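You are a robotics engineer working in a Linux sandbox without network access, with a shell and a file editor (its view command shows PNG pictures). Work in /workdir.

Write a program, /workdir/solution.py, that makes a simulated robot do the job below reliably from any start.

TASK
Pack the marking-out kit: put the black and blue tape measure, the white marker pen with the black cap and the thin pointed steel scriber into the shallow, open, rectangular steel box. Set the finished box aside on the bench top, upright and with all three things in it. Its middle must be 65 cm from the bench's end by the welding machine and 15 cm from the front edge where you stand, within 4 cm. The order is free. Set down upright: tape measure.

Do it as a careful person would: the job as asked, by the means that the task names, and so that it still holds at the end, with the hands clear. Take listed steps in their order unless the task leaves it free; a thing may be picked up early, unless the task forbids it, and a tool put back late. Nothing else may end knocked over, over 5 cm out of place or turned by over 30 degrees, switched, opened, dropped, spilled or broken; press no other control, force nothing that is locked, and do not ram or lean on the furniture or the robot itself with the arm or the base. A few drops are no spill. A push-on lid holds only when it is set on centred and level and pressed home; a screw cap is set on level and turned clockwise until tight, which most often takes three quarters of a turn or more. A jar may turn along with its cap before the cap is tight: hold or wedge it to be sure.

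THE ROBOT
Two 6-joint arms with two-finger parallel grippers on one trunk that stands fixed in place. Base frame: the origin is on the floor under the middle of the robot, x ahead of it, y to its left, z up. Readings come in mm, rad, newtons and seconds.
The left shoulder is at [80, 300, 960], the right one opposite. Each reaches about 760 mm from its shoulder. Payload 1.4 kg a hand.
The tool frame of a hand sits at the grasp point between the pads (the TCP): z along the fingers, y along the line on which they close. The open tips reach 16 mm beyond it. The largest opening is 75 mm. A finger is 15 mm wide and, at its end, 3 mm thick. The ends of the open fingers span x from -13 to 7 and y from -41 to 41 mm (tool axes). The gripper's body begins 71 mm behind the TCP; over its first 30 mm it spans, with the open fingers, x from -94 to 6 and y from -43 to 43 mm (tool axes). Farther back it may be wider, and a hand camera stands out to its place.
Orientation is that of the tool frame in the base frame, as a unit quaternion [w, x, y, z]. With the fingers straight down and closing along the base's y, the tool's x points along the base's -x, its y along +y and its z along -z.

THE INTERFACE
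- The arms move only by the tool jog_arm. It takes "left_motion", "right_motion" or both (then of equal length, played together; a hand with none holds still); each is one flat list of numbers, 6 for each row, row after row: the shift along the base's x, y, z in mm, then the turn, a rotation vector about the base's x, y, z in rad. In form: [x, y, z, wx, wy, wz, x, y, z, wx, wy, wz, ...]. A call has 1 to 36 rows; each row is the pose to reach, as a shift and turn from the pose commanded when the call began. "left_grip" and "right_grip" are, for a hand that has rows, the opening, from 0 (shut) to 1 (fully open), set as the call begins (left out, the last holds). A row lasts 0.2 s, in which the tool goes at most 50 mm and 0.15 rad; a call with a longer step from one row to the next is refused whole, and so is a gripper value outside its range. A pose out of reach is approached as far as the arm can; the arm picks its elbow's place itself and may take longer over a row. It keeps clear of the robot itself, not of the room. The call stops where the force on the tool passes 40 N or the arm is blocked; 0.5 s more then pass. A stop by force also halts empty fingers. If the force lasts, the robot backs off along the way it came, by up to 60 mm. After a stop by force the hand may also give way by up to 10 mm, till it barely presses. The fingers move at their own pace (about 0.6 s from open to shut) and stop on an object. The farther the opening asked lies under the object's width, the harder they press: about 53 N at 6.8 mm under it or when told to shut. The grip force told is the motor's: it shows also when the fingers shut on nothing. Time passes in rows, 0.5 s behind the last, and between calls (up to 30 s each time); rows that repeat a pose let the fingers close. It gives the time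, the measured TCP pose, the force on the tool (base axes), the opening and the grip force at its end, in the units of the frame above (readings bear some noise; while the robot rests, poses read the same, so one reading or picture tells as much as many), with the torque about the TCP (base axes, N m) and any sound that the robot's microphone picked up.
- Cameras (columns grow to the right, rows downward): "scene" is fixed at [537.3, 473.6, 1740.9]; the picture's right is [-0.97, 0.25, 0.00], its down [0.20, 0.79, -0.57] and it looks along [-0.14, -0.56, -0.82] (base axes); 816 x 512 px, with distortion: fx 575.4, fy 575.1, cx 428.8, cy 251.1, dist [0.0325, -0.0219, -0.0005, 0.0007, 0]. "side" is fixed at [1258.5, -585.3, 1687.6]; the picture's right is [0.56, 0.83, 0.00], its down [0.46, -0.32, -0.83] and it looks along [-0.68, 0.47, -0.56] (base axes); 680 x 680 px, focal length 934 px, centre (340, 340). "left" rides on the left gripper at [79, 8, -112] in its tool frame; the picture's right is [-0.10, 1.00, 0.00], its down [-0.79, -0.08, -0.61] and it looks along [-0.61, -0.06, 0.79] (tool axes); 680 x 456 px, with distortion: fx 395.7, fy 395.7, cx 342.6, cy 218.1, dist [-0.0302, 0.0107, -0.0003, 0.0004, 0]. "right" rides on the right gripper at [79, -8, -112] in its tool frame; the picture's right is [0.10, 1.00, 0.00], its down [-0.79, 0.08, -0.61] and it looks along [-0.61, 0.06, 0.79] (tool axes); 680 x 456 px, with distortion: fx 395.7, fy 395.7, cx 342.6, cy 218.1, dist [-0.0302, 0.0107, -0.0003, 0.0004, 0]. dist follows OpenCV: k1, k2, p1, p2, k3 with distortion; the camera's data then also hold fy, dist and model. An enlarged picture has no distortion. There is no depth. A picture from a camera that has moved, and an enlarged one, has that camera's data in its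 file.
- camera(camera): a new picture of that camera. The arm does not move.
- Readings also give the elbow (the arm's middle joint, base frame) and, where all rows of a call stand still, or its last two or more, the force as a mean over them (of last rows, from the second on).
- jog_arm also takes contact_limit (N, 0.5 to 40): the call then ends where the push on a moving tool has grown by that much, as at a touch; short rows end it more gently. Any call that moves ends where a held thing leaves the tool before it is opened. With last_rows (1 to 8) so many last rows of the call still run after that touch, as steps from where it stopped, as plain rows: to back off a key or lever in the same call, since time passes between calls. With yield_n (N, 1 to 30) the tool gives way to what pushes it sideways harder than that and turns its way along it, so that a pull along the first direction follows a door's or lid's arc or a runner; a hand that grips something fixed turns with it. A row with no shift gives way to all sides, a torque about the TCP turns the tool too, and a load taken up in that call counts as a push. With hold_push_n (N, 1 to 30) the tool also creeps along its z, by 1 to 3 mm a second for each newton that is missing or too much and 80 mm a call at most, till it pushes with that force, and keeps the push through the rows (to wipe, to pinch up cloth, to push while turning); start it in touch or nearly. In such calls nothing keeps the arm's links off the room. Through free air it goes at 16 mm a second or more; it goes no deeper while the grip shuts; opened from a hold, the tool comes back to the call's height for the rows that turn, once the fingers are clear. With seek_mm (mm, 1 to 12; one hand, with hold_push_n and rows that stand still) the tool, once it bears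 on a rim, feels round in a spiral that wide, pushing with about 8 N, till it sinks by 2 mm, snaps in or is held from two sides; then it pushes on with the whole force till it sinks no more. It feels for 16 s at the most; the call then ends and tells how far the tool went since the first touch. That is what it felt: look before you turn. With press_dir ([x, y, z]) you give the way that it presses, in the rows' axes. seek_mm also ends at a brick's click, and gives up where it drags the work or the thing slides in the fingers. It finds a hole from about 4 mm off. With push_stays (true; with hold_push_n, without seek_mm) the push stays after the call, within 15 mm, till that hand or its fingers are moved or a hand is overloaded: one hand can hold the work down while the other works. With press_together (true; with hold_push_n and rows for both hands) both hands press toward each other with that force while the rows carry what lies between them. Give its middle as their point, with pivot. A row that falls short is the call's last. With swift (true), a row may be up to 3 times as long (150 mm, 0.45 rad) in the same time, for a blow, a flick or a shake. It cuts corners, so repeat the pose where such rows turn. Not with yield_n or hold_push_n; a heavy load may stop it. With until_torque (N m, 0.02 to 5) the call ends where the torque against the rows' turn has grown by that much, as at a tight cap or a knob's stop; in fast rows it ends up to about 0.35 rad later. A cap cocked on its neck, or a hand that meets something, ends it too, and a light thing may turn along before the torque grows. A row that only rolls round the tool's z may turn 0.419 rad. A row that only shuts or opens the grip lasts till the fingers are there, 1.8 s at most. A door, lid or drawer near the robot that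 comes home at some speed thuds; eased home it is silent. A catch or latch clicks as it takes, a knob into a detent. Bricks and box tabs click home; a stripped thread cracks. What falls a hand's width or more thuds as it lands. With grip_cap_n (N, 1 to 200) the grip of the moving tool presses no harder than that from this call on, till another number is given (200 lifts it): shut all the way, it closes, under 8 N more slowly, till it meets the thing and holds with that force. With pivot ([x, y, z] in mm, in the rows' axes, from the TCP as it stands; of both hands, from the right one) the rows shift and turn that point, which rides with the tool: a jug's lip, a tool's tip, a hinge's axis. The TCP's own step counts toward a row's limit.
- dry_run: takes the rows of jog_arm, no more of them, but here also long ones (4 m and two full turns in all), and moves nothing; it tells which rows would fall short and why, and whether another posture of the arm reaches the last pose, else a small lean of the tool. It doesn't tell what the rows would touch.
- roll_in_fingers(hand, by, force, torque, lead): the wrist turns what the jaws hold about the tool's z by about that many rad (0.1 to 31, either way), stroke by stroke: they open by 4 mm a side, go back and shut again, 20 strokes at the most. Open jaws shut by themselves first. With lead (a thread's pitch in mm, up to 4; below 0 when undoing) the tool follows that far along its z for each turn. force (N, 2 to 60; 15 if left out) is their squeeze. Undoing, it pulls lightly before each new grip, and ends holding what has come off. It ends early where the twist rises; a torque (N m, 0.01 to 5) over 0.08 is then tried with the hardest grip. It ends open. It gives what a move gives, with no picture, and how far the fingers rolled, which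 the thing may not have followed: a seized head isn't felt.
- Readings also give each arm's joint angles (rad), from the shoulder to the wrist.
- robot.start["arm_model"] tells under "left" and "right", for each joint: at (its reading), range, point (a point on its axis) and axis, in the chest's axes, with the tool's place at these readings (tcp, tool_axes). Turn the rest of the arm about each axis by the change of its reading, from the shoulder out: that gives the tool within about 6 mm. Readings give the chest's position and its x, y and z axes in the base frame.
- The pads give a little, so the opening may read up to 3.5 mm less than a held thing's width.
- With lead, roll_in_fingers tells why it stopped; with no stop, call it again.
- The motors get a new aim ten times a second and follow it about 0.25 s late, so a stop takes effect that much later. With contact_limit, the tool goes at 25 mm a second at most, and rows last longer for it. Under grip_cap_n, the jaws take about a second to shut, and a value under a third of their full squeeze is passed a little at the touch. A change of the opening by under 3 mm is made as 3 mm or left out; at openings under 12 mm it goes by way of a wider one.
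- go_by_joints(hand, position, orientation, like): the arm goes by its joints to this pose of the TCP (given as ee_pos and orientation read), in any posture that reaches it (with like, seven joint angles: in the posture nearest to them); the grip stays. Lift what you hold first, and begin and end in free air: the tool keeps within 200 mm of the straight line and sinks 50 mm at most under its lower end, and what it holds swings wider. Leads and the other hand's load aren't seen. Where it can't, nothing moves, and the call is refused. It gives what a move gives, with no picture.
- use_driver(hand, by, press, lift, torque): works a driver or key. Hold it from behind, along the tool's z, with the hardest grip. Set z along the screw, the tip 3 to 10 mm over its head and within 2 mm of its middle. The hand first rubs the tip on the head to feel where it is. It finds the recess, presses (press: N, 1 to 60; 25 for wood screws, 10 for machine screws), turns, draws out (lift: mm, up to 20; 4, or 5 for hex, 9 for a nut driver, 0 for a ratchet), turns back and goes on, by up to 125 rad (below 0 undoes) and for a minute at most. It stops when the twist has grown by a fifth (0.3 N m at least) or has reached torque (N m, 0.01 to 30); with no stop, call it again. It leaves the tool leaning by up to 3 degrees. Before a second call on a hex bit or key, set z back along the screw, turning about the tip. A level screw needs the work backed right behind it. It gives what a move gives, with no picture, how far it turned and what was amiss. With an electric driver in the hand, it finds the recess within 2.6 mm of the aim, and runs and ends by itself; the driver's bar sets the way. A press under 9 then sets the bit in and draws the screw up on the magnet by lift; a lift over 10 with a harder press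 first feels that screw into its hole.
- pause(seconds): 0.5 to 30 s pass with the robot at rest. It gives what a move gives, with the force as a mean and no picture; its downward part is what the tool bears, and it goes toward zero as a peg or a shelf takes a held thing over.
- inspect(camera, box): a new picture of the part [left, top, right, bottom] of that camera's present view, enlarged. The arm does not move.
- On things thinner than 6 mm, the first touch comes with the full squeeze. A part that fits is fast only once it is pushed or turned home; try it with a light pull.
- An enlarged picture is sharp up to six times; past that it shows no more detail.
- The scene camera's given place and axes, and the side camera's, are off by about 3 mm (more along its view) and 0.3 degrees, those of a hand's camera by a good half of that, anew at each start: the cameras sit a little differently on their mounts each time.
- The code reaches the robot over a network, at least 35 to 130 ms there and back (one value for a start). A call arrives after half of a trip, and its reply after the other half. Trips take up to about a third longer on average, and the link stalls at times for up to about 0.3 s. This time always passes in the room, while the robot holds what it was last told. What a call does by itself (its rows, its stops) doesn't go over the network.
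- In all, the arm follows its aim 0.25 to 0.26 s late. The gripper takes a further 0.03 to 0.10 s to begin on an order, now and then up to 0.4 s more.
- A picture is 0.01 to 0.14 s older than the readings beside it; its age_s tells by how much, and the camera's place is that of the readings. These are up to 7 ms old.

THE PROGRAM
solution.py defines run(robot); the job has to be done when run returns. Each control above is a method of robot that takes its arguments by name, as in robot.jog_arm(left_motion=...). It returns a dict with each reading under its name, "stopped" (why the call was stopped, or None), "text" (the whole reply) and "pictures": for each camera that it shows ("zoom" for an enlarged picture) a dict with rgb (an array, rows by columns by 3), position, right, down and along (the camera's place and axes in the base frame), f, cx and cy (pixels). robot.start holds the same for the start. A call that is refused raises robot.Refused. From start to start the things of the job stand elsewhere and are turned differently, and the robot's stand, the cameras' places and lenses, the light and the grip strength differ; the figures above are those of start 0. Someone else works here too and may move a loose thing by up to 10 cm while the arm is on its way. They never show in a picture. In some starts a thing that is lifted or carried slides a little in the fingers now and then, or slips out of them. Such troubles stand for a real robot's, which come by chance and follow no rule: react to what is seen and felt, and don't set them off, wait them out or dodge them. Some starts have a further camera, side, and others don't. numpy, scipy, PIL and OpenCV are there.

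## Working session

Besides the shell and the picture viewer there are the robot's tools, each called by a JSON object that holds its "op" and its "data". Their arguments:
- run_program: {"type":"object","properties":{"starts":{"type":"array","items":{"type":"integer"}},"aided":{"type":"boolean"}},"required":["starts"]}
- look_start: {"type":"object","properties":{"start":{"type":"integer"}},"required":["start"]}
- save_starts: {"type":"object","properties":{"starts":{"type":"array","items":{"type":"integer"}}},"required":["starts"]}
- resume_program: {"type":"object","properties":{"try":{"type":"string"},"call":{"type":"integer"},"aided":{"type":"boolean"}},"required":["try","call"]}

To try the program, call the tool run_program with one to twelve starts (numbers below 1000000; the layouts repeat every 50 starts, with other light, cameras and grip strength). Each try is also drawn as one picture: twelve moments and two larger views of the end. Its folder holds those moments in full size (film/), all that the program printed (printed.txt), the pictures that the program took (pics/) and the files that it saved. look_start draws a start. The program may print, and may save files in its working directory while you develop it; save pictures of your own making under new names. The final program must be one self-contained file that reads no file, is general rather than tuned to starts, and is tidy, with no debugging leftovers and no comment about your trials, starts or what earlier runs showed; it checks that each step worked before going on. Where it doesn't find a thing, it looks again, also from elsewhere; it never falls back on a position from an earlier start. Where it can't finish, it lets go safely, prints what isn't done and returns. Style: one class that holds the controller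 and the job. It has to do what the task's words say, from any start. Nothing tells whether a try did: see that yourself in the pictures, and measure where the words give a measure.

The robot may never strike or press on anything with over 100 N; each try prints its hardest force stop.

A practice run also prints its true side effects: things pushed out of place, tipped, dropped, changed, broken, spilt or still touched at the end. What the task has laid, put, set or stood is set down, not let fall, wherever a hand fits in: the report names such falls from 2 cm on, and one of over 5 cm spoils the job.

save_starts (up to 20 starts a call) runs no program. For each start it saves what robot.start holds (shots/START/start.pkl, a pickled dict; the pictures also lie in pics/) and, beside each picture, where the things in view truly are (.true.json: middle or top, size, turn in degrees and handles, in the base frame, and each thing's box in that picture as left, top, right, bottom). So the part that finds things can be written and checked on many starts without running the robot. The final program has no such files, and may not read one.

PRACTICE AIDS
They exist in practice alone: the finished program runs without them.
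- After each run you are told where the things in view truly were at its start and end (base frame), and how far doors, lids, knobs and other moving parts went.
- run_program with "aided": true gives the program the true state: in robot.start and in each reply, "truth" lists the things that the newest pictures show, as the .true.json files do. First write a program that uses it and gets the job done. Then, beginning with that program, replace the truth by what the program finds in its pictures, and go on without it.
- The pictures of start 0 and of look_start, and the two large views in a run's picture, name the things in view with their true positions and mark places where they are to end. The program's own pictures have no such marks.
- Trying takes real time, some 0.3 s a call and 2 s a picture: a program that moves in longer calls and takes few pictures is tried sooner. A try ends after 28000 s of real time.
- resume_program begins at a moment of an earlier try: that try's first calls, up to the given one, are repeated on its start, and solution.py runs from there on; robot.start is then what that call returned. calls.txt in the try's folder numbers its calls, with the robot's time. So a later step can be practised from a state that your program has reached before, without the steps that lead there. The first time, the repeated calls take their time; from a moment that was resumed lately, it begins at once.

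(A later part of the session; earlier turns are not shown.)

View /workdir/runs/022_start240/film.png

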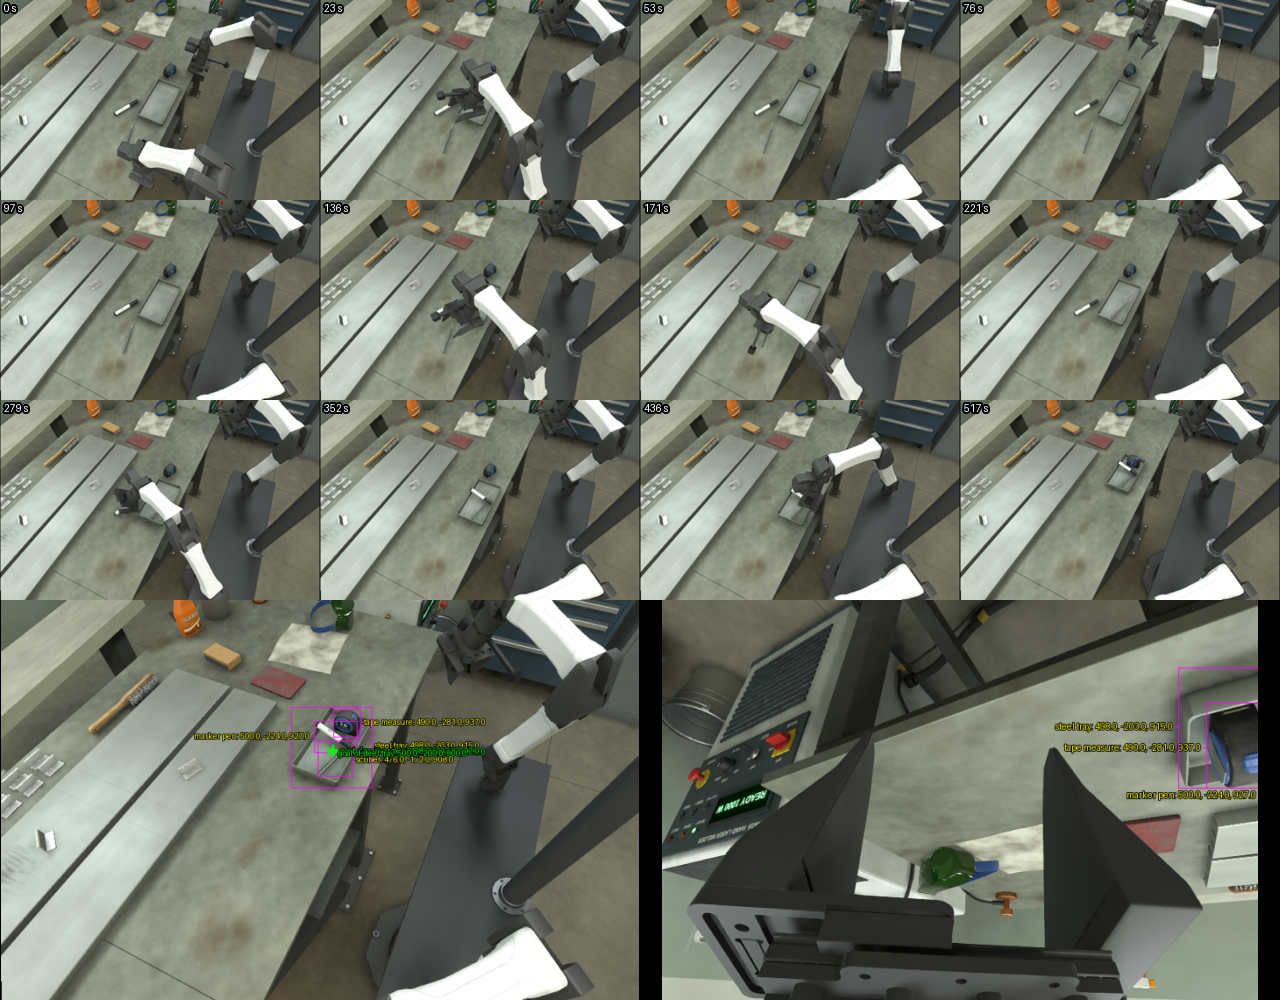

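```bash
cd /workdir && wc -l src/*.py && cat src/5_control.py
```

```text
  157 src/1_geometry.py
  266 src/2_vision.py
  103 src/3_bench.py
  265 src/4_planning.py
  567 src/5_control.py
   31 src/dev_collect.py
   62 src/dev_log.py
   15 src/dev_slide.py
   21 src/dev_touch.py
 1487 total

# ---------------------------------------------------------------- the controller and the job

HOVER = 55.0
SLIDE = {"scriber": 0.0, "marker": 0.0, "tape": 26.0, "fallen tape": 10.0}  # allowance for a load that slid down in the fingers
NO_LOAD = np.zeros((0, 4))


class KitPacker:
    """The controller of the two arms and their cameras, and the job done with them."""

    def __init__(self, robot):
        self.robot = robot
        self.readings = dict(robot.start)
        self.scene = view_of(robot.start["pictures"]["scene"])
        self.errors, self.doubt, self.calibrated = np.zeros(18), first_doubt(self.scene), dict.fromkeys(SIDE, 0)
        self.parked = {hand: self.parking(hand) for hand in SIDE}
        self.loads = {hand: NO_LOAD for hand in SIDE}
        self.front = self.goal = self.chart = None
        self.places = {}
        self.unconfirmed = {}
        self.laid = set()
        self.leeway = 11.0  # how far over the bench, as reckoned, fingers may come to bear and still close
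        self.handled = False
        self.done = dict.fromkeys((*ORDER, "box"), False)

    # ------------------------------------------------------------ moving

    def read_pose(self, hand):
        w, x, y, z = self.readings[hand + "_orientation"]
        return np.array(self.readings[hand + "_ee_pos"], float), Rotation.from_quat([x, y, z, w]).as_matrix()

    def offsets(self, hand):
        return self.errors[JOINT_ERRORS[hand]]

    def joints(self, hand):
        """The arm's true joint angles, as far as the bench's grain has shown the readings to be off."""
        return joints_for(hand, *self.read_pose(hand)) + self.offsets(hand)

    def pose(self, hand):
        return pose_for(hand, self.joints(hand))

    def opening(self, hand):
        return self.readings[hand + "_opening"]

    def jog(self, hand, rows, opening=None, **options):
        """Plays the rows. Returns whether they ran to their end."""
        if opening is not None:
            options[hand + "_grip"] = float(np.clip(opening / WIDEST, 0, 1))
        reply = self.robot.jog_arm(**{hand + "_motion": np.ravel(rows).tolist()}, **options)
        self.readings.update(reply)
        return not reply["stopped"]

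    def follow(self, hand, route, speed=40.0, **options):
        """Moves through these joint angles at no more than speed mm a row, easing in and out."""
        corners = np.vstack([self.joints(hand), route]) - self.offsets(hand)
        path = np.vstack([np.linspace(a, b, 60) for a, b in zip(corners, corners[1:])])
        points, frames = pose_for(hand, path)
        swings = Rotation.from_matrix(frames[1:] @ frames[:-1].transpose(0, 2, 1)).magnitude()
        effort = np.r_[0, np.cumsum(np.maximum(length(np.diff(points, axis=0)) / speed, swings / min(0.13, speed / 200)) + 1e-9)]
        count = int(effort[-1]) + 4
        pace = np.minimum(1, np.minimum(np.arange(count) + 1, np.arange(count, 0, -1)) / 3)
        marks = np.r_[0, np.cumsum(pace)] / pace.sum() * effort[-1]
        points, frames = pose_for(hand, np.stack([np.interp(marks, effort, angles) for angles in path.T], -1))
        for first in range(0, count, 36):
            rows = slice(first + 1, first + 37)
            turns = Rotation.from_matrix(frames[rows] @ frames[first].T).as_rotvec()
            if not self.jog(hand, np.c_[points[rows] - points[first], turns], **options):
                return False
        return True

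    def settle(self, hand, route, speed=15.0, slack=2.0):
        """Follows the route, then makes up for what the soft joints fell short of its end. Returns whether it got there."""
        for _ in range(6):
            if not self.follow(hand, route, speed):
                return False
            route, miss = route[-1:], length(self.pose(hand)[0] - pose_for(hand, route[-1])[0])
            there = miss < slack and np.abs(self.joints(hand) - route[0]).max() < 0.01 * slack
            if there or length(self.readings[hand + "_ft_force"]) > 22:
                break
        return miss < slack + 5

    def touch_down(self, hand):
        """Sinks gently till the hand bears on something. Returns the height of the hand then."""
        self.jog(hand, np.zeros((22, 6)), hold_push_n=4, press_dir=[0, 0, -1])
        return self.pose(hand)[0][2]

    def grip(self, hand, opening):
        return self.jog(hand, np.zeros((5, 6)), opening)

    def lift(self, hand, height):
        return self.settle(hand, [hoisted(hand, self.joints(hand), height)], slack=10.0)

    def travel(self, hand, goal, speed=40.0, opening=None, headroom=35.0):
        """Moves to a posture, with the hand and its load passing over all that lies on the bench."""
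        start, blocks = self.joints(hand), self.obstacles()
        lows = np.vstack([(0, 0, 16, 0), self.loads[hand]])
        for height in (0, 15, 30, 50, 80, 120, 170):
            route = [hoisted(hand, start, height), hoisted(hand, goal, height), goal]
            points, frames = pose_for(hand, np.linspace(*route[:2], 25))
            middles = points[:, None] + lows[:, :3] @ frames.transpose(0, 2, 1)
            room = np.minimum(hand_gaps(hand, points, frames, opening or self.opening(hand), blocks), gaps(middles, lows[:, 3], blocks))
            if room.min() > 12 and (middles[..., 2] - lows[:, 3]).min() > BENCH + headroom:
                break
        return self.follow(hand, route, speed, opening=opening)

    def parking(self, hand):
        """A folded posture in which the arm hides little of the bench from the scene camera."""
        spots = pixels(self.scene, combos(np.arange(340, 760, 20), np.arange(-480, 481, 20), [BENCH]))
        postures = [np.array([SIDE[hand] * yaw, -0.3, 1.7, 1.35, 0, 0]) for yaw in (0.6, 0.3, 0.9, 1.2, 0.0)]
        hidden = [np.nansum(look_up(behind_balls(self.scene, arm_balls(hand, posture, WIDEST), 10).hidden.astype(np.float32), spots))
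                  for posture in postures]
        return postures[int(np.argmin(hidden))]

    def park(self, *hands):
        for hand in hands or SIDE:
            if np.abs(self.joints(hand) - self.parked[hand]).max() > 0.25:
                self.travel(hand, self.parked[hand])

    def obstacles(self, *but):
        """The blocks that a hand must keep clear of."""
        blocks = [(self.front + FREE_DEPTH + 300, 0, 0, 300, 1000, BENCH + 45)]
        for name, place in self.places.items():
            if name not in but:
                blocks += walls_of(place) if name == "box" else [block_of(name, place)]
        return blocks

    # ------------------------------------------------------------ looking

    def without_arms(self, view):
        for hand in SIDE:
            balls = [arm_balls(hand, self.joints(hand), self.opening(hand)), in_base(self.loads[hand], *self.pose(hand))]
            view = behind_balls(view, np.vstack(balls), 10)
        return view

    def scene_view(self, near=None, radius=0.0):
        """A new picture of the scene camera, enlarged round a place if one is given and in view."""
        picture = None
        if near is not None:
            cube = combos((-radius, radius), (-radius, radius), (BENCH, BENCH + 50)) + [near[0], near[1], 0]
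            spots, limit = pixels(self.scene, cube), self.scene.light.shape[::-1]
            low, high = np.clip(spots.min(0), 0, limit), np.clip(spots.max(0), 0, limit)
            if (high - low).min() > 40:
                picture = self.robot.inspect(camera="scene", box=[int(v) for v in (*low, *high)])["pictures"]["zoom"]
        view = view_of(picture or self.robot.camera(camera="scene")["pictures"]["scene"])
        return self.without_arms(altered(view, eye=view.eye + self.errors[:3], axes=view.axes @ turn(self.errors[3:6]).T))

    def hand_view(self, hand):
        """A new picture of a hand's camera, put in its true place by the grain of the bench."""
        view = view_of(self.robot.camera(camera=hand)["pictures"][hand])
        point, frame = self.read_pose(hand)
        read = joints_for(hand, point, frame)
        mount, axes = (view.eye - point) @ frame, view.axes @ frame
        balls = np.vstack([hand_balls(hand, self.opening(hand))[:-4], self.loads[hand]])
        view = behind_balls(view, in_base(balls, point, frame), 2.5)

        def shifted(errors):
            point, frame = pose_for(hand, read + errors[JOINT_ERRORS[hand]])
            return altered(view, eye=point + frame @ mount, axes=axes @ frame.T)

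        arm = arm_balls(OTHER[hand], self.joints(OTHER[hand]), self.opening(OTHER[hand]))
        view.hidden = behind_balls(shifted(self.errors), arm, 15).hidden
        self.calibrated[hand] += self.calibrated[hand] > 1 and self.calibrate(shifted, 24) or self.calibrate(shifted, 56)
        return shifted(self.errors)

    def calibrate(self, shifted, widest):
        """Updates the errors so that a hand's view, as shifted by them, agrees with the chart. Returns whether it could."""
        firmness, errors = np.linalg.cholesky(np.linalg.inv(self.doubt + DRIFT)).T, self.errors
        cover = [block_of(name, place) for name, place in self.places.items()]
        for reach, share in ((widest, 0.12), (14, 0.25), (14, 0.36)):
            view = behind_blocks(shifted(errors), cover, 6)
            seen, known, sought = grain_matches(view, recast(self.scene, errors, BENCH_GRID), self.chart, self.front, reach)
            good = agreeing(view.eye, seen, recast(self.scene, errors, known))
            if good.sum() < max(12, share * sought):
                return False
            rays, weight = (seen[good] - view.eye) @ view.axes.T, 1 / np.sqrt(max(36.0, 2.0 * good.sum()))

            def surprise(errors):
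                view = shifted(errors)
                misses = on_bench(view.eye, rays @ view.axes) - recast(self.scene, errors, known[good])
                return np.r_[weight * misses[:, :2].ravel(), firmness @ (errors - self.errors)]

            fit = least_squares(surprise, errors, x_scale=[3.0] * 3 + [0.01] * 15)
            errors = fit.x
        self.errors, self.doubt = errors, np.linalg.inv(fit.jac.T @ fit.jac)
        return True

    def look_at(self, hand, target, turned=0.0):
        """The hand's view of the target from steeply above, clear of its fingers, with the wrist rolled about so far."""
        options = combos(np.radians(np.arange(-180, 180, 10)), np.radians(np.arange(-30, 51, 5)),
                         np.radians(np.arange(-40, 41, 10)), (260, 310, 360, 430, 520, 640, 800))
        frames = aimed(*options[:, :3].T)
        rays = frames @ unit(np.array([-0.43, 0.0, 0.9]))
        points = np.r_[target[:2], BENCH] - options[:, 3:] * rays - frames @ np.array([79.0, 0.0, -112.0])
        joints = joints_for(hand, points, frames)
        good = (np.minimum(joints - JOINT_LOW - self.offsets(hand).clip(0), JOINT_HIGH - joints) > 0.1).all(1)
        good &= points[:, 2] > BENCH + 115
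        good &= (points[:, 0] > 230) & (points[:, 1] > -740) & (points[:, 1] < 580) & (points[:, 1] * SIDE[hand] > -120)
        cost = 3 * rays[:, 2] + np.abs(options[:, 3] - 330) / 300 + 0.25 * (np.abs(joints[:, 4]) + np.abs(joints[:, 5] - turned))
        self.park(OTHER[hand])
        if good.any():
            self.travel(hand, joints[good][cost[good].argmin()], opening=WIDEST)
        return self.hand_view(hand)

    def without_others(self, view, name):
        """The view without what would be mistaken for the thing or hides it."""
        blocks = self.obstacles(*forms_of(name), "scriber", "marker" if name != "scriber" else name)[1:]
        if name in ("marker", "scriber"):
            view = painted_over(view, (self.front - 400, 0, 0, 400, 1200, BENCH))
            blocks.append((self.front - 414, 0, 0, 400, 1200, BENCH))
        return behind_blocks(view, blocks, 2)

    def candidates(self, name, view, middle, radius):
        """The places at which a thing fits best, as (score, form, place), the best first."""
        view, depths = self.without_others(view, name), (self.front, self.front + FREE_DEPTH)
        found = [(score + EXPECTED * self.as_noted(form, place), form, place)
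                 for form in forms_of(name) for score, place in search(view, form, middle, radius, depths)]
        return sorted(found, key=lambda candidate: -candidate[0])

    def form_of(self, name):
        return next((form for form in forms_of(name) if form in self.places), name)

    def as_noted(self, name, place):
        if name not in self.places:
            return False
        along, across = within(self.places[name], place)
        return abs(along) < 20 and abs(across) < 9 and abs(wrap(place[2] - self.places[name][2], np.pi)) * SIZE[name][0] < 20

    def note(self, name, place):
        """Notes where a thing is. The box takes its contents along."""
        if name == "box" and name in self.places:
            before = self.places[name]
            place = np.r_[place[:2], before[2] + wrap(place[2] - before[2], np.pi)]
            for thing in self.contents():
                inside = np.r_[within(before, self.places[thing]), self.places[thing][2] - before[2]]
                self.places[thing] = placed(place[None], inside[None])[0, 0] + place[2] * UP
        self.places.pop(self.form_of(name), None)
        self.places[name] = place

    def spot(self, name, view, middle, radius):
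        """Whether the view shows the thing, in one clear form, within the radius of the middle. If so, its place is noted."""
        (score, form, place), *others = self.candidates(name, view, middle, radius)
        rivals = [other[0] for other in others if other[1] != form or name == "box" and length(other[2][:2] - place[:2]) > 30]
        clear = score > max(SURE, max(rivals, default=0) + 0.05)
        if clear:
            self.note(form, place)
        return clear

    def searches(self, name):
        """Views in which to look for a thing, with the middle and the radius of each search, the most promising first."""
        near = self.places.get(self.form_of(name))
        if near is not None:
            nearer = nearer_hand(near)
            if self.in_box(self.form_of(name)):
                yield self.look_at(nearer, near), near, 70
            self.park()
            yield self.scene_view(near, 110 + SIZE[name][0] / 2), near, 130
            yield self.look_at(nearer, near, 1.2), near, 160
            yield self.look_at(nearer, near, -1.2), near, 160
            if name in self.laid and self.in_box(name):
                return
        self.park()
        likely = [(self.scene_view(place, 50 + SIZE[name][0] / 2), place, 40)
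                  for _, _, place in self.candidates(name, self.scene_view(), (self.front + 150, -50), 560)[:3]]
        likely.sort(key=lambda where: -self.candidates(name, *where)[0][0])
        for _, place, _ in likely:
< truncated lines 278-295 >
...          return seen - place
        doubted = self.unconfirmed.pop(name, None)
        if doubted is not None and length(doubted[:2] - place[:2]) < 8:
            return np.zeros(3)
        self.unconfirmed[name] = place
        return None

    def in_box(self, name):
        if name == "box" or name not in self.places or "box" not in self.places:
            return False
        x, y = within(self.places["box"], outlines(name, self.places[name][None]))
        return bool(np.abs(x).max() < SIZE["box"][0] / 2 + 6 and np.abs(y).max() < SIZE["box"][1] / 2 + 6)

    def contents(self):
        return [name for name in self.places if self.in_box(name)]

    def loose(self):
        return [name for name in self.places if name != "box" and not self.in_box(name)]

    def survey(self):
        """Raises the hands, charts the bench top and measures its edges. Returns whether both were found."""
        for hand in SIDE:
            point, frame = self.pose(hand)
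            self.follow(hand, [*(joints_for(hand, point + rise * UP, frame) for rise in (40, 80, 120) if point[2] + rise < BENCH + 110),
                               self.parked[hand]], 25.0)
        view = self.scene_view()
        score, box = search(view, "box", (560, 0), 520, (280, 840))[0]
        if score > SURE:
            self.places["box"], view = box, behind_blocks(view, [block_of("box", box)], 10)
        edge = last_edge(view, BENCH_GRID[:, 300:800], 200, 280, 150)
        for y in (0, -250, 250):
            if edge is None:
                edge = last_edge(self.scene_view((480, y), 300), BENCH_GRID[:, 300:800], 200, 280, 100)
        if edge is None:
            return False
        self.front = edge[0]
        marks, seen = grain(view, BENCH_GRID, self.front)
        for y in (-660, 440, -330, 50):
            closer, trusted = grain(self.scene_view((self.front + 170, y), 210), BENCH_GRID, self.front)
            marks, seen = np.where(trusted > 0, closer, marks), np.maximum(seen, trusted)
        self.chart = marks, seen

        for hand in SIDE:
            for y, turned in ((150, 0.0), (370, 0.0), (260, 1.2), (260, -1.2), (40, 0.0)):
                if self.calibrated[hand] < 2:
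                    self.look_at(hand, (self.front + 150, y * SIDE[hand]), turned)
        self.front = recast(self.scene, self.errors, edge)[0]
        first, ends = int((self.front + 10 - BENCH_GRID[0, 0, 0]) / CELL), []
        for y, turned in ((-680, 0.0), (-790, 0.0), (-880, 0.0), (-780, -1.5), (-780, 1.5), (-950, 0.0)):
            view = self.look_at("right", (self.front + 70, y), turned)
            edge = last_edge(view, BENCH_GRID[first:first + 100, :420].transpose(1, 0, 2), 280, 200, 50)
            ends += [] if edge is None else [edge[1]]
            if len(ends) > 1 and np.abs(np.subtract(ends[:-1], ends[-1])).min() < 12:
                break
        if ends:
            self.goal = charted(self.scene, self.errors, np.array([self.front + FROM_FRONT, np.median(ends) + FROM_END, BENCH]))
        return bool(ends)

    # ------------------------------------------------------------ choosing

    def spots_for(self, name, floor, near, margin):
        """Places for a thing on the bench or in the box; there, with the cost of the room left for later things."""
        box, blocks = self.places["box"], widened(self.obstacles(*forms_of(name)), margin)
        spots = box_spots(name, box, blocks, self.front)
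        if floor == BENCH:
            packer = min(SIDE, key=lambda hand: np.min(spots[:, 3] + ease(name, spots, hand), initial=99))
            hand = nearer_hand(near) if name == "fallen tape" else packer
            return bench_spots(name, near, hand, [*blocks, block_of("box", box)], self.front)
        later = [(thing, box_spots(thing, box, blocks, self.front)) for thing in ORDER[ORDER.index(name) + 1:] if not self.in_box(thing)]
        later = [(thing, later_spots(thing, free, nearer_hand(self.places.get(thing, box)))) for thing, free in later if len(free)]
        if later and len(spots):
            spots[:, 3] += crowding(name, spots, later)
        return spots

    def plan(self, name, picks, floor, near, margin=0.0):
        """The cheapest way, with one of each hand's picks, to set a thing down in the box or on the bench, or None."""
        plans, spots = [], self.spots_for(name, floor, near, margin)
        for hand, options in picks.items():
            if len(options) and len(spots):
                puts = put_options(hand, self.offsets(hand), name, options, spots, floor, self.obstacles(*forms_of(name)))
                plans += [SimpleNamespace(name=name, hand=hand, pick=options[int(put.pick)], put=put, floor=floor,
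                                          again={hand: options[[int(put.pick)]]}) for put in puts[:1]]
        return min(plans, key=lambda plan: plan.put.cost, default=None)

    def choose(self, name):
        """The next move for a thing: into the box, or else onto the bench, stood up or where it is easier to take."""
        place, floor = self.places[name], BOX_FLOOR if self.in_box(name) else BENCH
        picks = {hand: pick_options(hand, self.offsets(hand), name, place, floor, self.obstacles(name), self.front) for hand in SIDE}
        if name == "fallen tape":
            best = self.plan("tape", {hand: righting(options) for hand, options in picks.items()}, BENCH, place)
        else:
            best = self.plan(name, picks, BOX_FLOOR, place)
        return best or self.plan(name, picks, BENCH, place)

    # ------------------------------------------------------------ handling

    def reach_for(self, hand, name, joints, opening):
        """Brings the open hand to just over a grasp, if the thing is still there. Returns the grasp as last seen, or None."""
        self.handled = True
        point, frame = pose_for(hand, joints)
        for back in (70, 35, 0):
            waiting = hoisted(hand, joints_for(hand, point - back * frame[:, 2] * [1, 1, 0], frame), HOVER + (name == "tape") * 15)
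            way = np.linspace(waiting, hoisted(hand, joints, 14.0), 6)
            others = self.obstacles(*["fallen tape"] * (name == "fallen tape"))
            if np.isfinite(strain(way)).all() and hand_gaps(hand, *pose_for(hand, way), opening, others).min() > 4:
                break
        self.look_at(hand, point)
        change = self.still_there(hand, name) if self.travel(hand, waiting, opening=WIDEST) else None
        if change is None:
            return None
        lever = point - np.r_[self.places[name][:2], 0]
        across = unit(frame[:, 1] * [1, 1, 0])
        joints = joints_for(hand, point + across * ((change * [1, 1, 0] + change[2] * np.cross(UP, lever)) @ across), frame)
        if self.grip(hand, opening) and self.settle(hand, [waiting]) and self.settle(hand, [hoisted(hand, joints, 14.0)]):
            return joints
        self.lift(hand, HOVER)
        return None

    def holds(self, hand, width):
        return max(width - 8, 0.5) < self.opening(hand) < width + 5

    def withdraw(self, hand, opening):
        """Opens the hand and lifts it clear."""
        self.grip(hand, opening)
        self.loads[hand] = NO_LOAD
        self.lift(hand, HOVER + 10)

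    def take(self, hand, name, pick):
        """Closes the hand on a thing. Returns whether it holds it."""
        joints = self.reach_for(hand, name, pick.joints, pick.opening)
        if joints is None:
            return False
        point, frame = pose_for(hand, joints)
        if name.endswith("tape"):
            reached = self.settle(hand, [joints])
        else:
            reached = self.touch_down(hand) < point[2] + self.leeway
            self.leeway += 3 * (not reached and self.leeway < 18)
        if reached and pick.run_up:
            reached = self.settle(hand, [joints_for(hand, point + pick.run_up * level(self.places[name][2]), frame)], 5.0)
        if reached and self.grip(hand, 0.0) and self.holds(hand, pick.width):
            return True
        self.withdraw(hand, pick.opening)
        return False

    def set_down(self, plan):
        """Takes the load to its place and lowers it. Returns whether it is borne there, still held, at a fitting height."""
        hand, joints, slide = plan.hand, plan.put.joints, SLIDE[plan.name]
        above = hoisted(hand, joints, HOVER + slide)
        if not (self.travel(hand, above, 25.0, headroom=35 + slide) and self.holds(hand, plan.pick.width)):
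            return False
        if plan.floor == BOX_FLOOR and self.still_there(hand, "box") is None:
            return False
        if self.settle(hand, [above], slack=4.0):
            self.settle(hand, [raised(hand, joints, 16 + slide)])
        if not self.holds(hand, plan.pick.width):
            return False
        if self.touch_down(hand) < pose_for(hand, joints)[0][2] + 20 + slide and self.holds(hand, plan.pick.width):
            return True
        self.lift(hand, HOVER - 15)
        return False

    def carry(self, name, plan):
        """Takes a thing and sets it down: as planned, or with more room to spare if the box has moved or something is in the way."""
        hand, width = plan.hand, plan.pick.width
        if not self.take(hand, name, plan.pick):
            return
        origin, box = self.places.pop(name), self.places["box"]
        self.laid -= set(forms_of(name))
        self.loads[hand] = load_balls(plan.name, plan.put.place, plan.floor, *pose_for(hand, plan.put.joints))
        waiting = hoisted(hand, self.joints(hand), HOVER + SLIDE[plan.name])
        self.settle(hand, [waiting], slack=10.0)
        for margin in (5.0, 10.0, None, None):
            if not self.holds(hand, width):
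                break
            if self.set_down(plan):
                self.places[plan.name] = plan.put.place
                self.laid.add(plan.name)
                return self.withdraw(hand, width + PLAY)
            if self.holds(hand, width) and self.travel(hand, waiting, 25.0, headroom=35 + SLIDE[plan.name]):
                seen = self.spot("box", self.scene_view(box, 230), box, 130) or self.spot("box", self.hand_view(hand), box, 130)
                boxed = seen and margin and plan.name in ORDER and self.plan(plan.name, plan.again, BOX_FLOOR, origin, margin)
                plan = boxed or self.plan(plan.name, plan.again, BENCH, origin) or plan
        self.places[plan.name] = np.r_[self.pose(hand)[0][:2], origin[2]]
        self.let_go(hand)

    def let_go(self, hand):
        """Opens the hand where it is, once whatever it holds is borne."""
        opening = self.opening(hand)
        if opening > 0.5:
            for _ in range(3):
                if self.pose(hand)[0][2] - self.touch_down(hand) < 30:
                    break
        self.withdraw(hand, max(opening + PLAY, 20.0))

    def shift_box(self, target):
        """Pinches a wall of the box and takes it toward the target, just off the bench top. Returns whether there was a way to try."""
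        inside, outside = ([block_of(name, self.places[name]) for name in names] for names in (self.contents(), self.loose()))
        plans = [(option, hand) for hand in SIDE
                 for option in shift_options(hand, self.offsets(hand), self.places["box"], target, inside, outside, self.front)[:1]]
        if not plans:
            return False
        plan, hand = min(plans, key=lambda plan: plan[0].cost)
        joints = self.reach_for(hand, "box", plan.joints, plan.opening)
        if joints is not None:
            if self.settle(hand, [joints]) and self.grip(hand, 0.0) and self.opening(hand) < WALL + 5:
                if self.follow(hand, hoisted(hand, np.vstack([joints, plan.route]), 6.0), 8.0):
                    self.settle(hand, plan.route[-1:], 6.0)
                    self.note("box", plan.place)
            self.withdraw(hand, plan.opening)
        return True

    def make_room(self, name):
        """Shifts the box away from a thing that lies close beside it. Returns whether there was a way to try."""
        box, block = self.places["box"], block_of(name, self.places[name])
        close = name in self.loose() and gaps(outlines("box", box[None]), 0.0, [block])[0] < 50
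        return close and self.shift_box(away_from(block, box, self.front))

    # ------------------------------------------------------------ the job

    def pack(self, name):
        """Gets a thing into the box; one that fell in is set down anew. Returns whether it was seen there, the tape upright."""
        relays = 0
        for tries_left in range(11, -1, -1):
            if not (self.find("box") and self.find(name)):
                return False
            if not tries_left or self.in_box(name) and name in self.laid:
                break
            for other in set(self.loose()) - set(forms_of(name)):
                self.find(other)
            form = self.form_of(name)
            plan = self.choose(form)
            relays += plan is not None and plan.floor == BENCH and form == name
            if plan is not None and relays < 3:
                self.carry(form, plan)
            elif not self.make_room(form):
                break
        return self.in_box(name)

    def set_aside(self):
        """Gets the box to its goal. Returns whether it was seen there."""
        for tries_left in range(5, -1, -1):
            if not self.find("box"):
                return False
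            goal = recast(self.scene, self.errors, self.goal)[:2]
            off = length(self.places["box"][:2] - goal)
            if off < 0.35 * TOLERANCE or not (tries_left and self.shift_box(goal)):
                return off < TOLERANCE

    def work(self):
        """Goes over the job until a round finds nothing left that it can do."""
        if not (self.survey() and self.find("box")):
            return
        for name in reversed(ORDER):
            self.find(name)
        for _ in range(4):
            self.handled = False
            for name in ORDER:
                self.done[name] = self.pack(name)
            self.done["box"] = self.set_aside()
            if not self.handled:
                break

    def run(self):
        """Does the job, leaves the hands empty and clear, and tells what isn't done."""
        for step in (self.work, self.clear_away):
            try:
                step()
            except self.robot.Refused as refusal:
                print("A move was refused:", refusal)
        wording = {"box": "the box isn't seen at its place", "tape": "the tape measure isn't seen upright in the box"}
        undone = [wording.get(name, f"the {name} isn't seen in the box") for name, done in self.done.items() if not done]
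        print("Not done: " + "; ".join(undone) + "." if undone else "The kit is packed and set aside.")

    def clear_away(self):
        for hand in SIDE:
            if len(self.loads[hand]):
                self.let_go(hand)
        if self.front is not None:
            self.park()


def run(robot):
    KitPacker(robot).run()
```

```bash
cd /workdir && sed -n 270,300p src/5_control.py && cat src/2_vision.py
```

```text
            for y in (0, -160, 160, -320, -480, 320, 480):
                target = (self.front + depth, y)
                yield self.look_at("left" if y > turned else "right", target, turned), target, 170

    def find(self, name):
        return any(self.spot(name, *where) for where in self.searches(name))

    def still_there(self, hand, name):
        """How far a thing lies from its noted place, seen from the waiting hand or else from above; None if it isn't seen there.
        A place that the arm hides is trusted once the thing has been found there anew."""
        place = self.places[name]
        for look in (lambda: self.hand_view(hand), lambda: self.scene_view(place, 30 + SIZE[name][0] / 2)):
            score, seen = refined(self.without_others(look(), name), name, place)
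            if score + EXPECTED > SURE and self.as_noted(name, seen):
                return seen - place
        doubted = self.unconfirmed.pop(name, None)
        if doubted is not None and length(doubted[:2] - place[:2]) < 8:
            return np.zeros(3)
        self.unconfirmed[name] = place
        return None

    def in_box(self, name):
        if name == "box" or name not in self.places or "box" not in self.places:
            return False
        x, y = within(self.places["box"], outlines(name, self.places[name][None]))
        return bool(np.abs(x).max() < SIZE["box"][0] / 2 + 6 and np.abs(y).max() < SIZE["box"][1] / 2 + 6)

    def contents(self):
        return [name for name in self.places if self.in_box(name)]

    def loose(self):

# ---------------------------------------------------------------- views

def view_of(picture):
    """A picture without distortion, with what it takes to look up base-frame points in it."""
    lens = np.array([[picture["f"], 0, picture["cx"] - 0.5],
                     [0, picture.get("fy", picture["f"]), picture["cy"] - 0.5], [0, 0, 1]])
    rgb = np.ascontiguousarray(picture["rgb"]).astype(np.float32)
    if picture.get("dist") is not None:
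        maps = cv2.initUndistortRectifyMap(lens, np.asarray(picture["dist"], float), None, lens, rgb.shape[1::-1], cv2.CV_32FC1)
        rgb = cv2.remap(rgb, *maps, cv2.INTER_LINEAR, borderMode=cv2.BORDER_REPLICATE)
    colour = np.log(rgb + 8)
    return SimpleNamespace(
        eye=np.array(picture["position"], float), axes=np.array([picture[k] for k in ("right", "down", "along")], float),
        lens=lens, colour=colour, light=np.log(rgb.mean(2) + 8), blue=colour[..., 2] - colour[..., :2].mean(2),
        hidden=np.pad(np.zeros(np.subtract(rgb.shape[:2], 12), np.uint8), 6, constant_values=1))


def altered(view, **fields):
    return SimpleNamespace(**{**vars(view), **fields})


def pixels(view, points):
    """Where points show in the picture; those behind the camera fall far outside it."""
    seen = (np.asarray(points) - view.eye).astype(np.float32) @ (view.lens @ view.axes).T.astype(np.float32)
    return np.where(seen[..., 2:] > 5, seen[..., :2] / np.maximum(seen[..., 2:], 5), np.float32(-9999))


def behind_balls(view, balls, margin):
    """The view with what these balls cover marked as hidden."""
    hidden = view.hidden.copy()
    depth = (balls[:, :3] - view.eye) @ view.axes[2]
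    for spot, radius, away in zip(pixels(view, balls[:, :3]), balls[:, 3] + margin, depth):
        if away > radius + 10 and np.abs(spot).max() < 5000:
            cv2.circle(hidden, (int(spot[0]), int(spot[1])), int(view.lens[0, 0] * radius / away) + 1, 1, -1)
    return altered(view, hidden=hidden)


def behind_blocks(view, blocks, margin):
    """The view with what these blocks (x, y, yaw, half length, half width, top) cover marked as hidden."""
    hidden = view.hidden.copy()
    for block in blocks:
        long, wide = block[3] + margin, block[4] + margin
        outline = combos(np.linspace(-long, long, 13), np.linspace(-wide, wide, 5), (BENCH, block[5] + margin / 2))
        spots = pixels(view, placed(np.array([block[:3]]), outline)[0])
        spots = spots[np.abs(spots).max(1) < 5000]
        if len(spots) > 2:
            cv2.fillConvexPoly(hidden, cv2.convexHull(spots.astype(np.int32)), 1)
    return altered(view, hidden=hidden)


def painted_over(view, block):
    """The view with the shade of what lies round a block spread over it."""
    seen = (behind_blocks(view, [block], 2).hidden == 0).astype(np.float32)
    sigma = 8 * view.lens[0, 0] * max(-view.axes[2, 2], 0.5) / (view.eye[2] - BENCH)
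    spread = cv2.GaussianBlur(view.light * seen, (0, 0), sigma) / (cv2.GaussianBlur(seen, (0, 0), sigma) + 1e-6)
    return altered(view, light=np.where(seen > 0, view.light, spread))


def layer(view, image, blur, near):
    """An image of the view, blurred by so many mm at the given point, NaN where it is hidden."""
    sigma = max(0.5, blur * view.lens[0, 0] / length(near - view.eye))
    image = cv2.GaussianBlur(image, (0, 0), sigma)
    image[view.hidden > 0] = np.nan
    return image


def look_up(image, spots):
    """The image's values at pixel positions of any shape, NaN outside it."""
    flat = spots.reshape(-1, 2).astype(np.float32)
    rows = np.pad(flat, ((0, -len(flat) % 2048), (0, 0))).reshape(-1, 2048, 2)
    values = cv2.remap(image, rows, None, cv2.INTER_LINEAR, borderValue=(np.nan,) * 4)
    return values.reshape((-1,) + image.shape[2:])[:len(flat)].reshape(spots.shape[:-1] + image.shape[2:])


def mean_seen(values, axis=-1, least=1):
    """The mean of the values that aren't hidden; with fewer than least, the rest count as zero."""
    seen = np.isfinite(values)
    return np.where(seen, values, 0).sum(axis) / np.maximum(seen.sum(axis), least)


def leaning(evidence, scale):
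    """Evidence for or against, brought to between -1 and 1."""
    return evidence / (np.abs(evidence) + scale)


def likeness(values, pattern):
    """Correlation of each row with the pattern, lowered where its contrast is weak or it is mostly hidden."""
    pattern = np.where(np.isfinite(values), pattern.astype(np.float32), np.nan)
    values, pattern = values - mean_seen(values)[:, None], pattern - mean_seen(pattern)[:, None]
    both, spread = mean_seen(values * pattern), mean_seen(pattern ** 2) + 1e-6
    share = np.minimum(1, np.isfinite(values).mean(1) / 0.6)
    return both / np.sqrt(spread * mean_seen(values ** 2) + 1e-9) * np.clip(both / spread / 0.5, 0, 1) * share


# ---------------------------------------------------------------- how well a thing fits at a place

def rod_spots(view, middles, axes, radius, stations, offsets):
    """Pixels on and beside rods: (rods, stations along the axis, offsets across it, 2)."""
    across = unit(np.cross(axes, middles - view.eye))
    facing = np.cross(axes, across)
    ring = offsets[:, None] * across[:, None] + np.sqrt(np.maximum(radius ** 2 - offsets ** 2, 0))[:, None] * facing[:, None]
    spine = middles[:, None] + stations[:, None] * axes[:, None]
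    return pixels(view, spine.astype(np.float32)[:, :, None] + ring.astype(np.float32)[:, None])


def marker_fit(view, light, middles, axes):
    """A black plug, a white barrel and a glossy black cap, with sharp steps between them and the same ground all round."""
    stations = np.array([-75.0, -64, -54, -42, -26, -10, 4, 15, 25, 35, 48, 62, 75])
    offsets = np.array([-14.0, -11, -7, -3, 3, 7, 11, 14])
    shade = np.where((stations < -59) | (stations > 20), -0.9, 0.6) * (np.abs(stations) < 68)
    pattern = shade[:, None] * (np.abs(offsets) < 9)
    values = look_up(light, rod_spots(view, middles, axes, 9.0, stations, offsets))
    body, sides = values[..., 2:6], values[..., [0, 1, 6, 7]]
    barrel = mean_seen(leaning(body[:, 2:8, 1:3].min(2) - sides[:, 2:8].max(2), 0.06), least=3)
    cap = mean_seen(leaning(sides[:, 8:12, [0, 3]].min(2) - body[:, 8:12].min(2), 0.15), least=2)
    steps = mean_seen(mean_seen(leaning(body[:, [2, 7]] - body[:, [1, 8]], 0.2)), least=1)
    return 0.4 * likeness(values.reshape(len(values), -1), pattern.ravel()) + 0.35 * np.minimum(barrel, cap) + 0.35 * steps


def scriber_fit(view, light, middles, axes):
    """The same narrow profile, light or dark, all along the handle and not beyond, and a bright point at its end."""
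    stations = np.array([-92.0, -81, 83, 94, -71, -60, -47, -34, -20, -6, 8, 22, 36])
    values = look_up(light, rod_spots(view, middles, axes, 4.5, stations, np.arange(-3, 4) * 3.3))
    ridges = np.clip(values[..., 1:-1] - (values[..., :-2] + values[..., 2:]) / 2, -0.3, 0.3) * np.float32([0.5, 1, 1, 1, 0.5])
    strength = (ridges[:, 4:] * unit(mean_seen(ridges[:, 4:], 1) + 1e-6)[:, None]).sum(-1)
    usual = mean_seen(strength, least=6)
    uneven = mean_seen(np.abs(strength - usual[:, None]))
    beyond = np.maximum(mean_seen(length(ridges[:, :2])), mean_seen(length(ridges[:, 2:4])))
    lopsided = np.abs(mean_seen(values[:, 4:, 0] - values[:, 4:, -1]))
    handle = usual - uneven - 0.7 * beyond - 0.25 * np.maximum(lopsided - 0.2, 0)

    ends = np.array([-70.0, -62, -54, 27, 35, 45, 54, 62, 70])
    values = look_up(light, rod_spots(view, middles, axes, 1.0, ends, np.array([-15.0, -7, -4.5, -1.3, 1.3, 4.5, 7, 15])))
    bright = np.maximum(values[:, 5:, 3], values[:, 5:, 4]) - np.maximum(values[:, 5:, 2], values[:, 5:, 5])
    shadow = np.maximum(values[..., 0], values[..., 7]) - values[..., 1:7].min(2)
    taper = mean_seen(shadow[:, :5]) - mean_seen(shadow[:, 5:])
    taper *= np.isfinite(shadow[:, 5:]).any(1)
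    point = mean_seen(np.clip(bright, -0.3, 0.3), least=2)
    return 0.6 * leaning(handle, 0.07) + 0.2 * leaning(point, 0.05) + 0.2 * leaning(taper, 0.08)


def box_fit(view, light, places):
    """Edges that run evenly along the four sides of the rim and of the floor, with the walls' faces darker than the rim."""
    long, wide = SIZE["box"][0] / 2 - 1, SIZE["box"][1] / 2 - 1
    steps = np.linspace(-1, 1, 8)
    sides = [[(t * (long - 14), s * (wide + d)) for t in steps for d in (-3, 0, 3)] for s in (1, -1)]
    sides += [[(s * (long + d), t * (wide - 14)) for t in steps for d in (-3, 0, 3)] for s in (1, -1)]
    flat = np.reshape(sides, (-1, 2))
    probes = np.vstack([np.c_[flat, np.full(len(flat), z)] for z in (BENCH + SIZE["box"][2], BENCH + 1.5)])
    rim, foot = look_up(light, pixels(view, placed(places, probes))).reshape(-1, 2, 4, 8, 3).swapaxes(0, 1)
    rises = np.array([rim[..., 1] - rim[..., 0], rim[..., 1] - rim[..., 2], foot[..., 0] - foot[..., 2]])
    inner, outer, step = mean_seen(leaning(rises, 0.06))
    x, y = within(places.T, view.eye)
    outside = np.c_[y - wide, -y - wide, x - long, -x - long] / (view.eye[2] - BENCH)
    edge = np.where(outside < -0.2, inner, np.abs(inner)) + np.where(outside > 0.2, outer, np.abs(outer))
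    fits = 0.45 * np.minimum(edge + 0.5 * np.minimum(inner, outer).clip(0), 1.5) + 0.35 * np.where(outside < -0.4, step, np.abs(step))
    seen = np.minimum(1, np.isfinite(rim).all(-1).sum(-1) / 3.5)
    cornered = np.minimum(seen[:, :2].max(1), seen[:, 2:].max(1))
    return cornered * (0.5 * (seen * fits + 0.55 * (1 - seen)).mean(1) + 0.5 * (fits + 1 - seen).min(1).clip(0, 0.9))


def tape_fit(view, strange, blue, middles, frames):
    """A D-shaped case, dark or blue within its outline, with a blue disc on its side and a blue button on its rim."""
    def circle(degrees, radius, y):
        angles = np.radians(degrees)
        return np.c_[radius * np.cos(angles), np.full(len(angles), y), radius * np.sin(angles)]

    toward = np.einsum("nij,ni->nj", frames, unit(view.eye - middles))
    toward, side = np.where(np.arange(3) == 1, np.abs(toward), toward), np.where(np.arange(3) == 1, np.sign(toward), 1)

    def shown(points):
        return pixels(view, middles[:, None] + (points * side[:, None]) @ frames.transpose(0, 2, 1))

    corners = [circle(np.arange(0, 181, 20), 33.5, y) for y in (-15.5, 15.5)] + [circle(np.arange(0, 360, 30), 26, 18.5)]
    corners = shown(np.vstack([*corners, combos((-34.5, 34.5), (-15.5, 15.5), [-32.5])]))
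    ways = np.linspace(0, 2 * np.pi, 24, endpoint=False)
    outline = np.take_along_axis(corners, (corners @ level(ways)[:, :2].T).argmax(1)[..., None], 1)
    pieces = np.roll(outline, -1, 1) - outline
    along = outline[:, :, None] + np.array([0.17, 0.5, 0.83])[:, None] * pieces[:, :, None]
    step = (2.2 * view.lens[0, 0] / length(middles - view.eye))[:, None, None, None] * level(ways + np.pi / 24)[:, None, :2]
    jumps = np.clip((look_up(strange, along - step) - look_up(strange, along + step)) / 0.45, -1, 1)
    weights = length(pieces)[..., None] * np.isfinite(jumps)
    edges = np.nansum(jumps * weights, (1, 2)) / np.maximum(weights.sum((1, 2)), 1.8 * length(pieces).sum(1) + 1e-6)

    disc = mean_seen(look_up(blue, shown(circle([0, 25, 52, 128, 155, 180, 205, 232, 308, 335], 24.0, 18.0))), least=4)
    button = np.nan_to_num(look_up(blue, shown(circle([45, 135], 35.0, 0.0)))).max(1)
    rim = np.vstack([circle([-20, 5, 80, 100, 175, 200], 33.5, y) for y in (-9, 0, 9)])
    rim = np.where(toward @ (rim * [1, 0, 1]).T > 5, look_up(blue, shown(rim)), np.nan)
    face = look_up(blue, shown(np.vstack([circle(np.arange(0, 360, 30), 32.0, 17.5), combos((-30, 30), [16], [-29])])))
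    stray = mean_seen(rim, least=4) + mean_seen(face) * np.minimum(1, 2 * toward[:, 1])
    return 0.55 * edges + 0.45 * (np.minimum(1, 1.15 * disc + 0.2 * button) - stray)


def frames_of(name, yaws):
    """The own axes of a thing at these yaws. A fallen tape's yaw points from its round top to its flat foot."""
    return turn(np.multiply.outer(yaws, UP)) @ (np.array([(0, 0, -1.0), (-1, 0, 0), (0, 1, 0)]) if name == "fallen tape" else np.eye(3))


def fitter(view, name, blur, near):
    """The function that scores places of the named thing in this view."""
    near = np.r_[near[:2], BENCH]
    light = layer(view, view.light, blur, near)

    def middles(places):
        return np.c_[places[:, :2], np.full(len(places), (BENCH + BOX_FLOOR + SIZE[name][2]) / 2)]

    if name == "box":
        return lambda places: box_fit(view, light, places)
    if name in ("tape", "fallen tape"):
        blue = layer(view, view.blue, blur, near)
        blue = np.clip((blue - np.median(view.blue[::8, ::8]) - 0.2) / 0.2, 0, 1)
        strange = 0.8 * blue - light
        return lambda places: tape_fit(view, strange, blue, middles(places), frames_of(name, places[:, 2]))
    fit = marker_fit if name == "marker" else scriber_fit
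    return lambda places: fit(view, light, middles(places), level(places[:, 2]))


# Search steps along and across a thing and in its yaw, and the blur that goes with them.
STEPS = {"box": (6.0, 6.0, 0.07, 1.6), "tape": (5.0, 5.0, 0.17, 1.2), "fallen tape": (5.0, 5.0, 0.3, 1.2),
         "marker": (10.0, 6.0, 0.12, 1.6), "scriber": (16.0, 3.5, 0.06, 1.0)}
SURE, EXPECTED = 0.7, 0.1  # the score that a fit needs, and what it counts for that a thing was there before


def end_to_end(view, place):
    """The scriber's place on the line of a fit: where a handle and a point, each of one profile, explain the most."""
    stations, middle = np.arange(-115.0, 116), np.r_[place[:2], BENCH + 6]
    spots = rod_spots(view, middle[None], level(place[2:]), 4.5, stations, np.arange(-12.0, 13))
    values = look_up(layer(view, view.light, 0.5, middle), spots)[0]
    ridges = np.nan_to_num(np.clip(values[:, 3:-3] - (values[:, :-6] + values[:, 6:]) / 2, -0.3, 0.3))
    shift, way = combos(np.arange(-40, 41), (1, -1)).T
    own = (stations - shift[:, None]) * way[:, None]
    parts = [(own > low) & (own < high) for low, high in ((-75, 42), (42, 72))]
    best = sum(((part @ ridges) ** 2).sum(1) / part.sum(1) for part in parts).argmax()
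    return np.r_[(middle + shift[best] * level(place[2]))[:2], place[2] + np.pi * (way[best] < 0)]


def refined(view, name, place):
    """The score and the place of the best fit close to a place."""
    fit = fitter(view, name, STEPS[name][3] / 2, place)
    for scale, count in ((0.35, 4), (0.3, 2), (0.2, 2), (0.1, 2)):
        nudges = combos(*[np.arange(-count, count + 1)] * 3) * STEPS[name][:3] * scale
        places = placed(place[None], nudges)[0] + [0, 0, place[2]]
        scores = fit(places)
        place = places[scores.argmax()]
    return float(scores.max()), end_to_end(view, place) if name == "scriber" else place


def search(view, name, middle, radius, depths):
    """The best-fitting places on the bench within the radius of the middle, as (score, place), the best first."""
    along, across, swing, blur = STEPS[name]
    lattice = combos(np.arange(-radius // along, radius // along + 1) * along,
                     np.arange(-radius // across, radius // across + 1) * across, [0.0])
    lattice = lattice[length(lattice) <= radius]
    coarse, found = fitter(view, name, blur, middle), [np.array([[*middle[:2], 0, -9]])]
    for yaw in np.arange(0, np.pi if name in ("box", "tape") else 2 * np.pi, swing):
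        places = placed(np.array([[*middle[:2], yaw]]), lattice)[0] + [0, 0, yaw]
        places = places[(places[:, 0] > depths[0]) & (places[:, 0] < depths[1])]
        if len(places):
            found.append(np.c_[places, coarse(places)])
    found, results = np.vstack(found), []
    for _ in range(8):
        place = found[found[:, 3].argmax(), :3]
        found[(length(found[:, :2] - place[:2]) < 3 * along) & (np.abs(wrap(found[:, 2] - place[2])) < 3 * swing), 3] = -9
        results.append(refined(view, name, place))
    return sorted(results, key=lambda result: -result[0])
```

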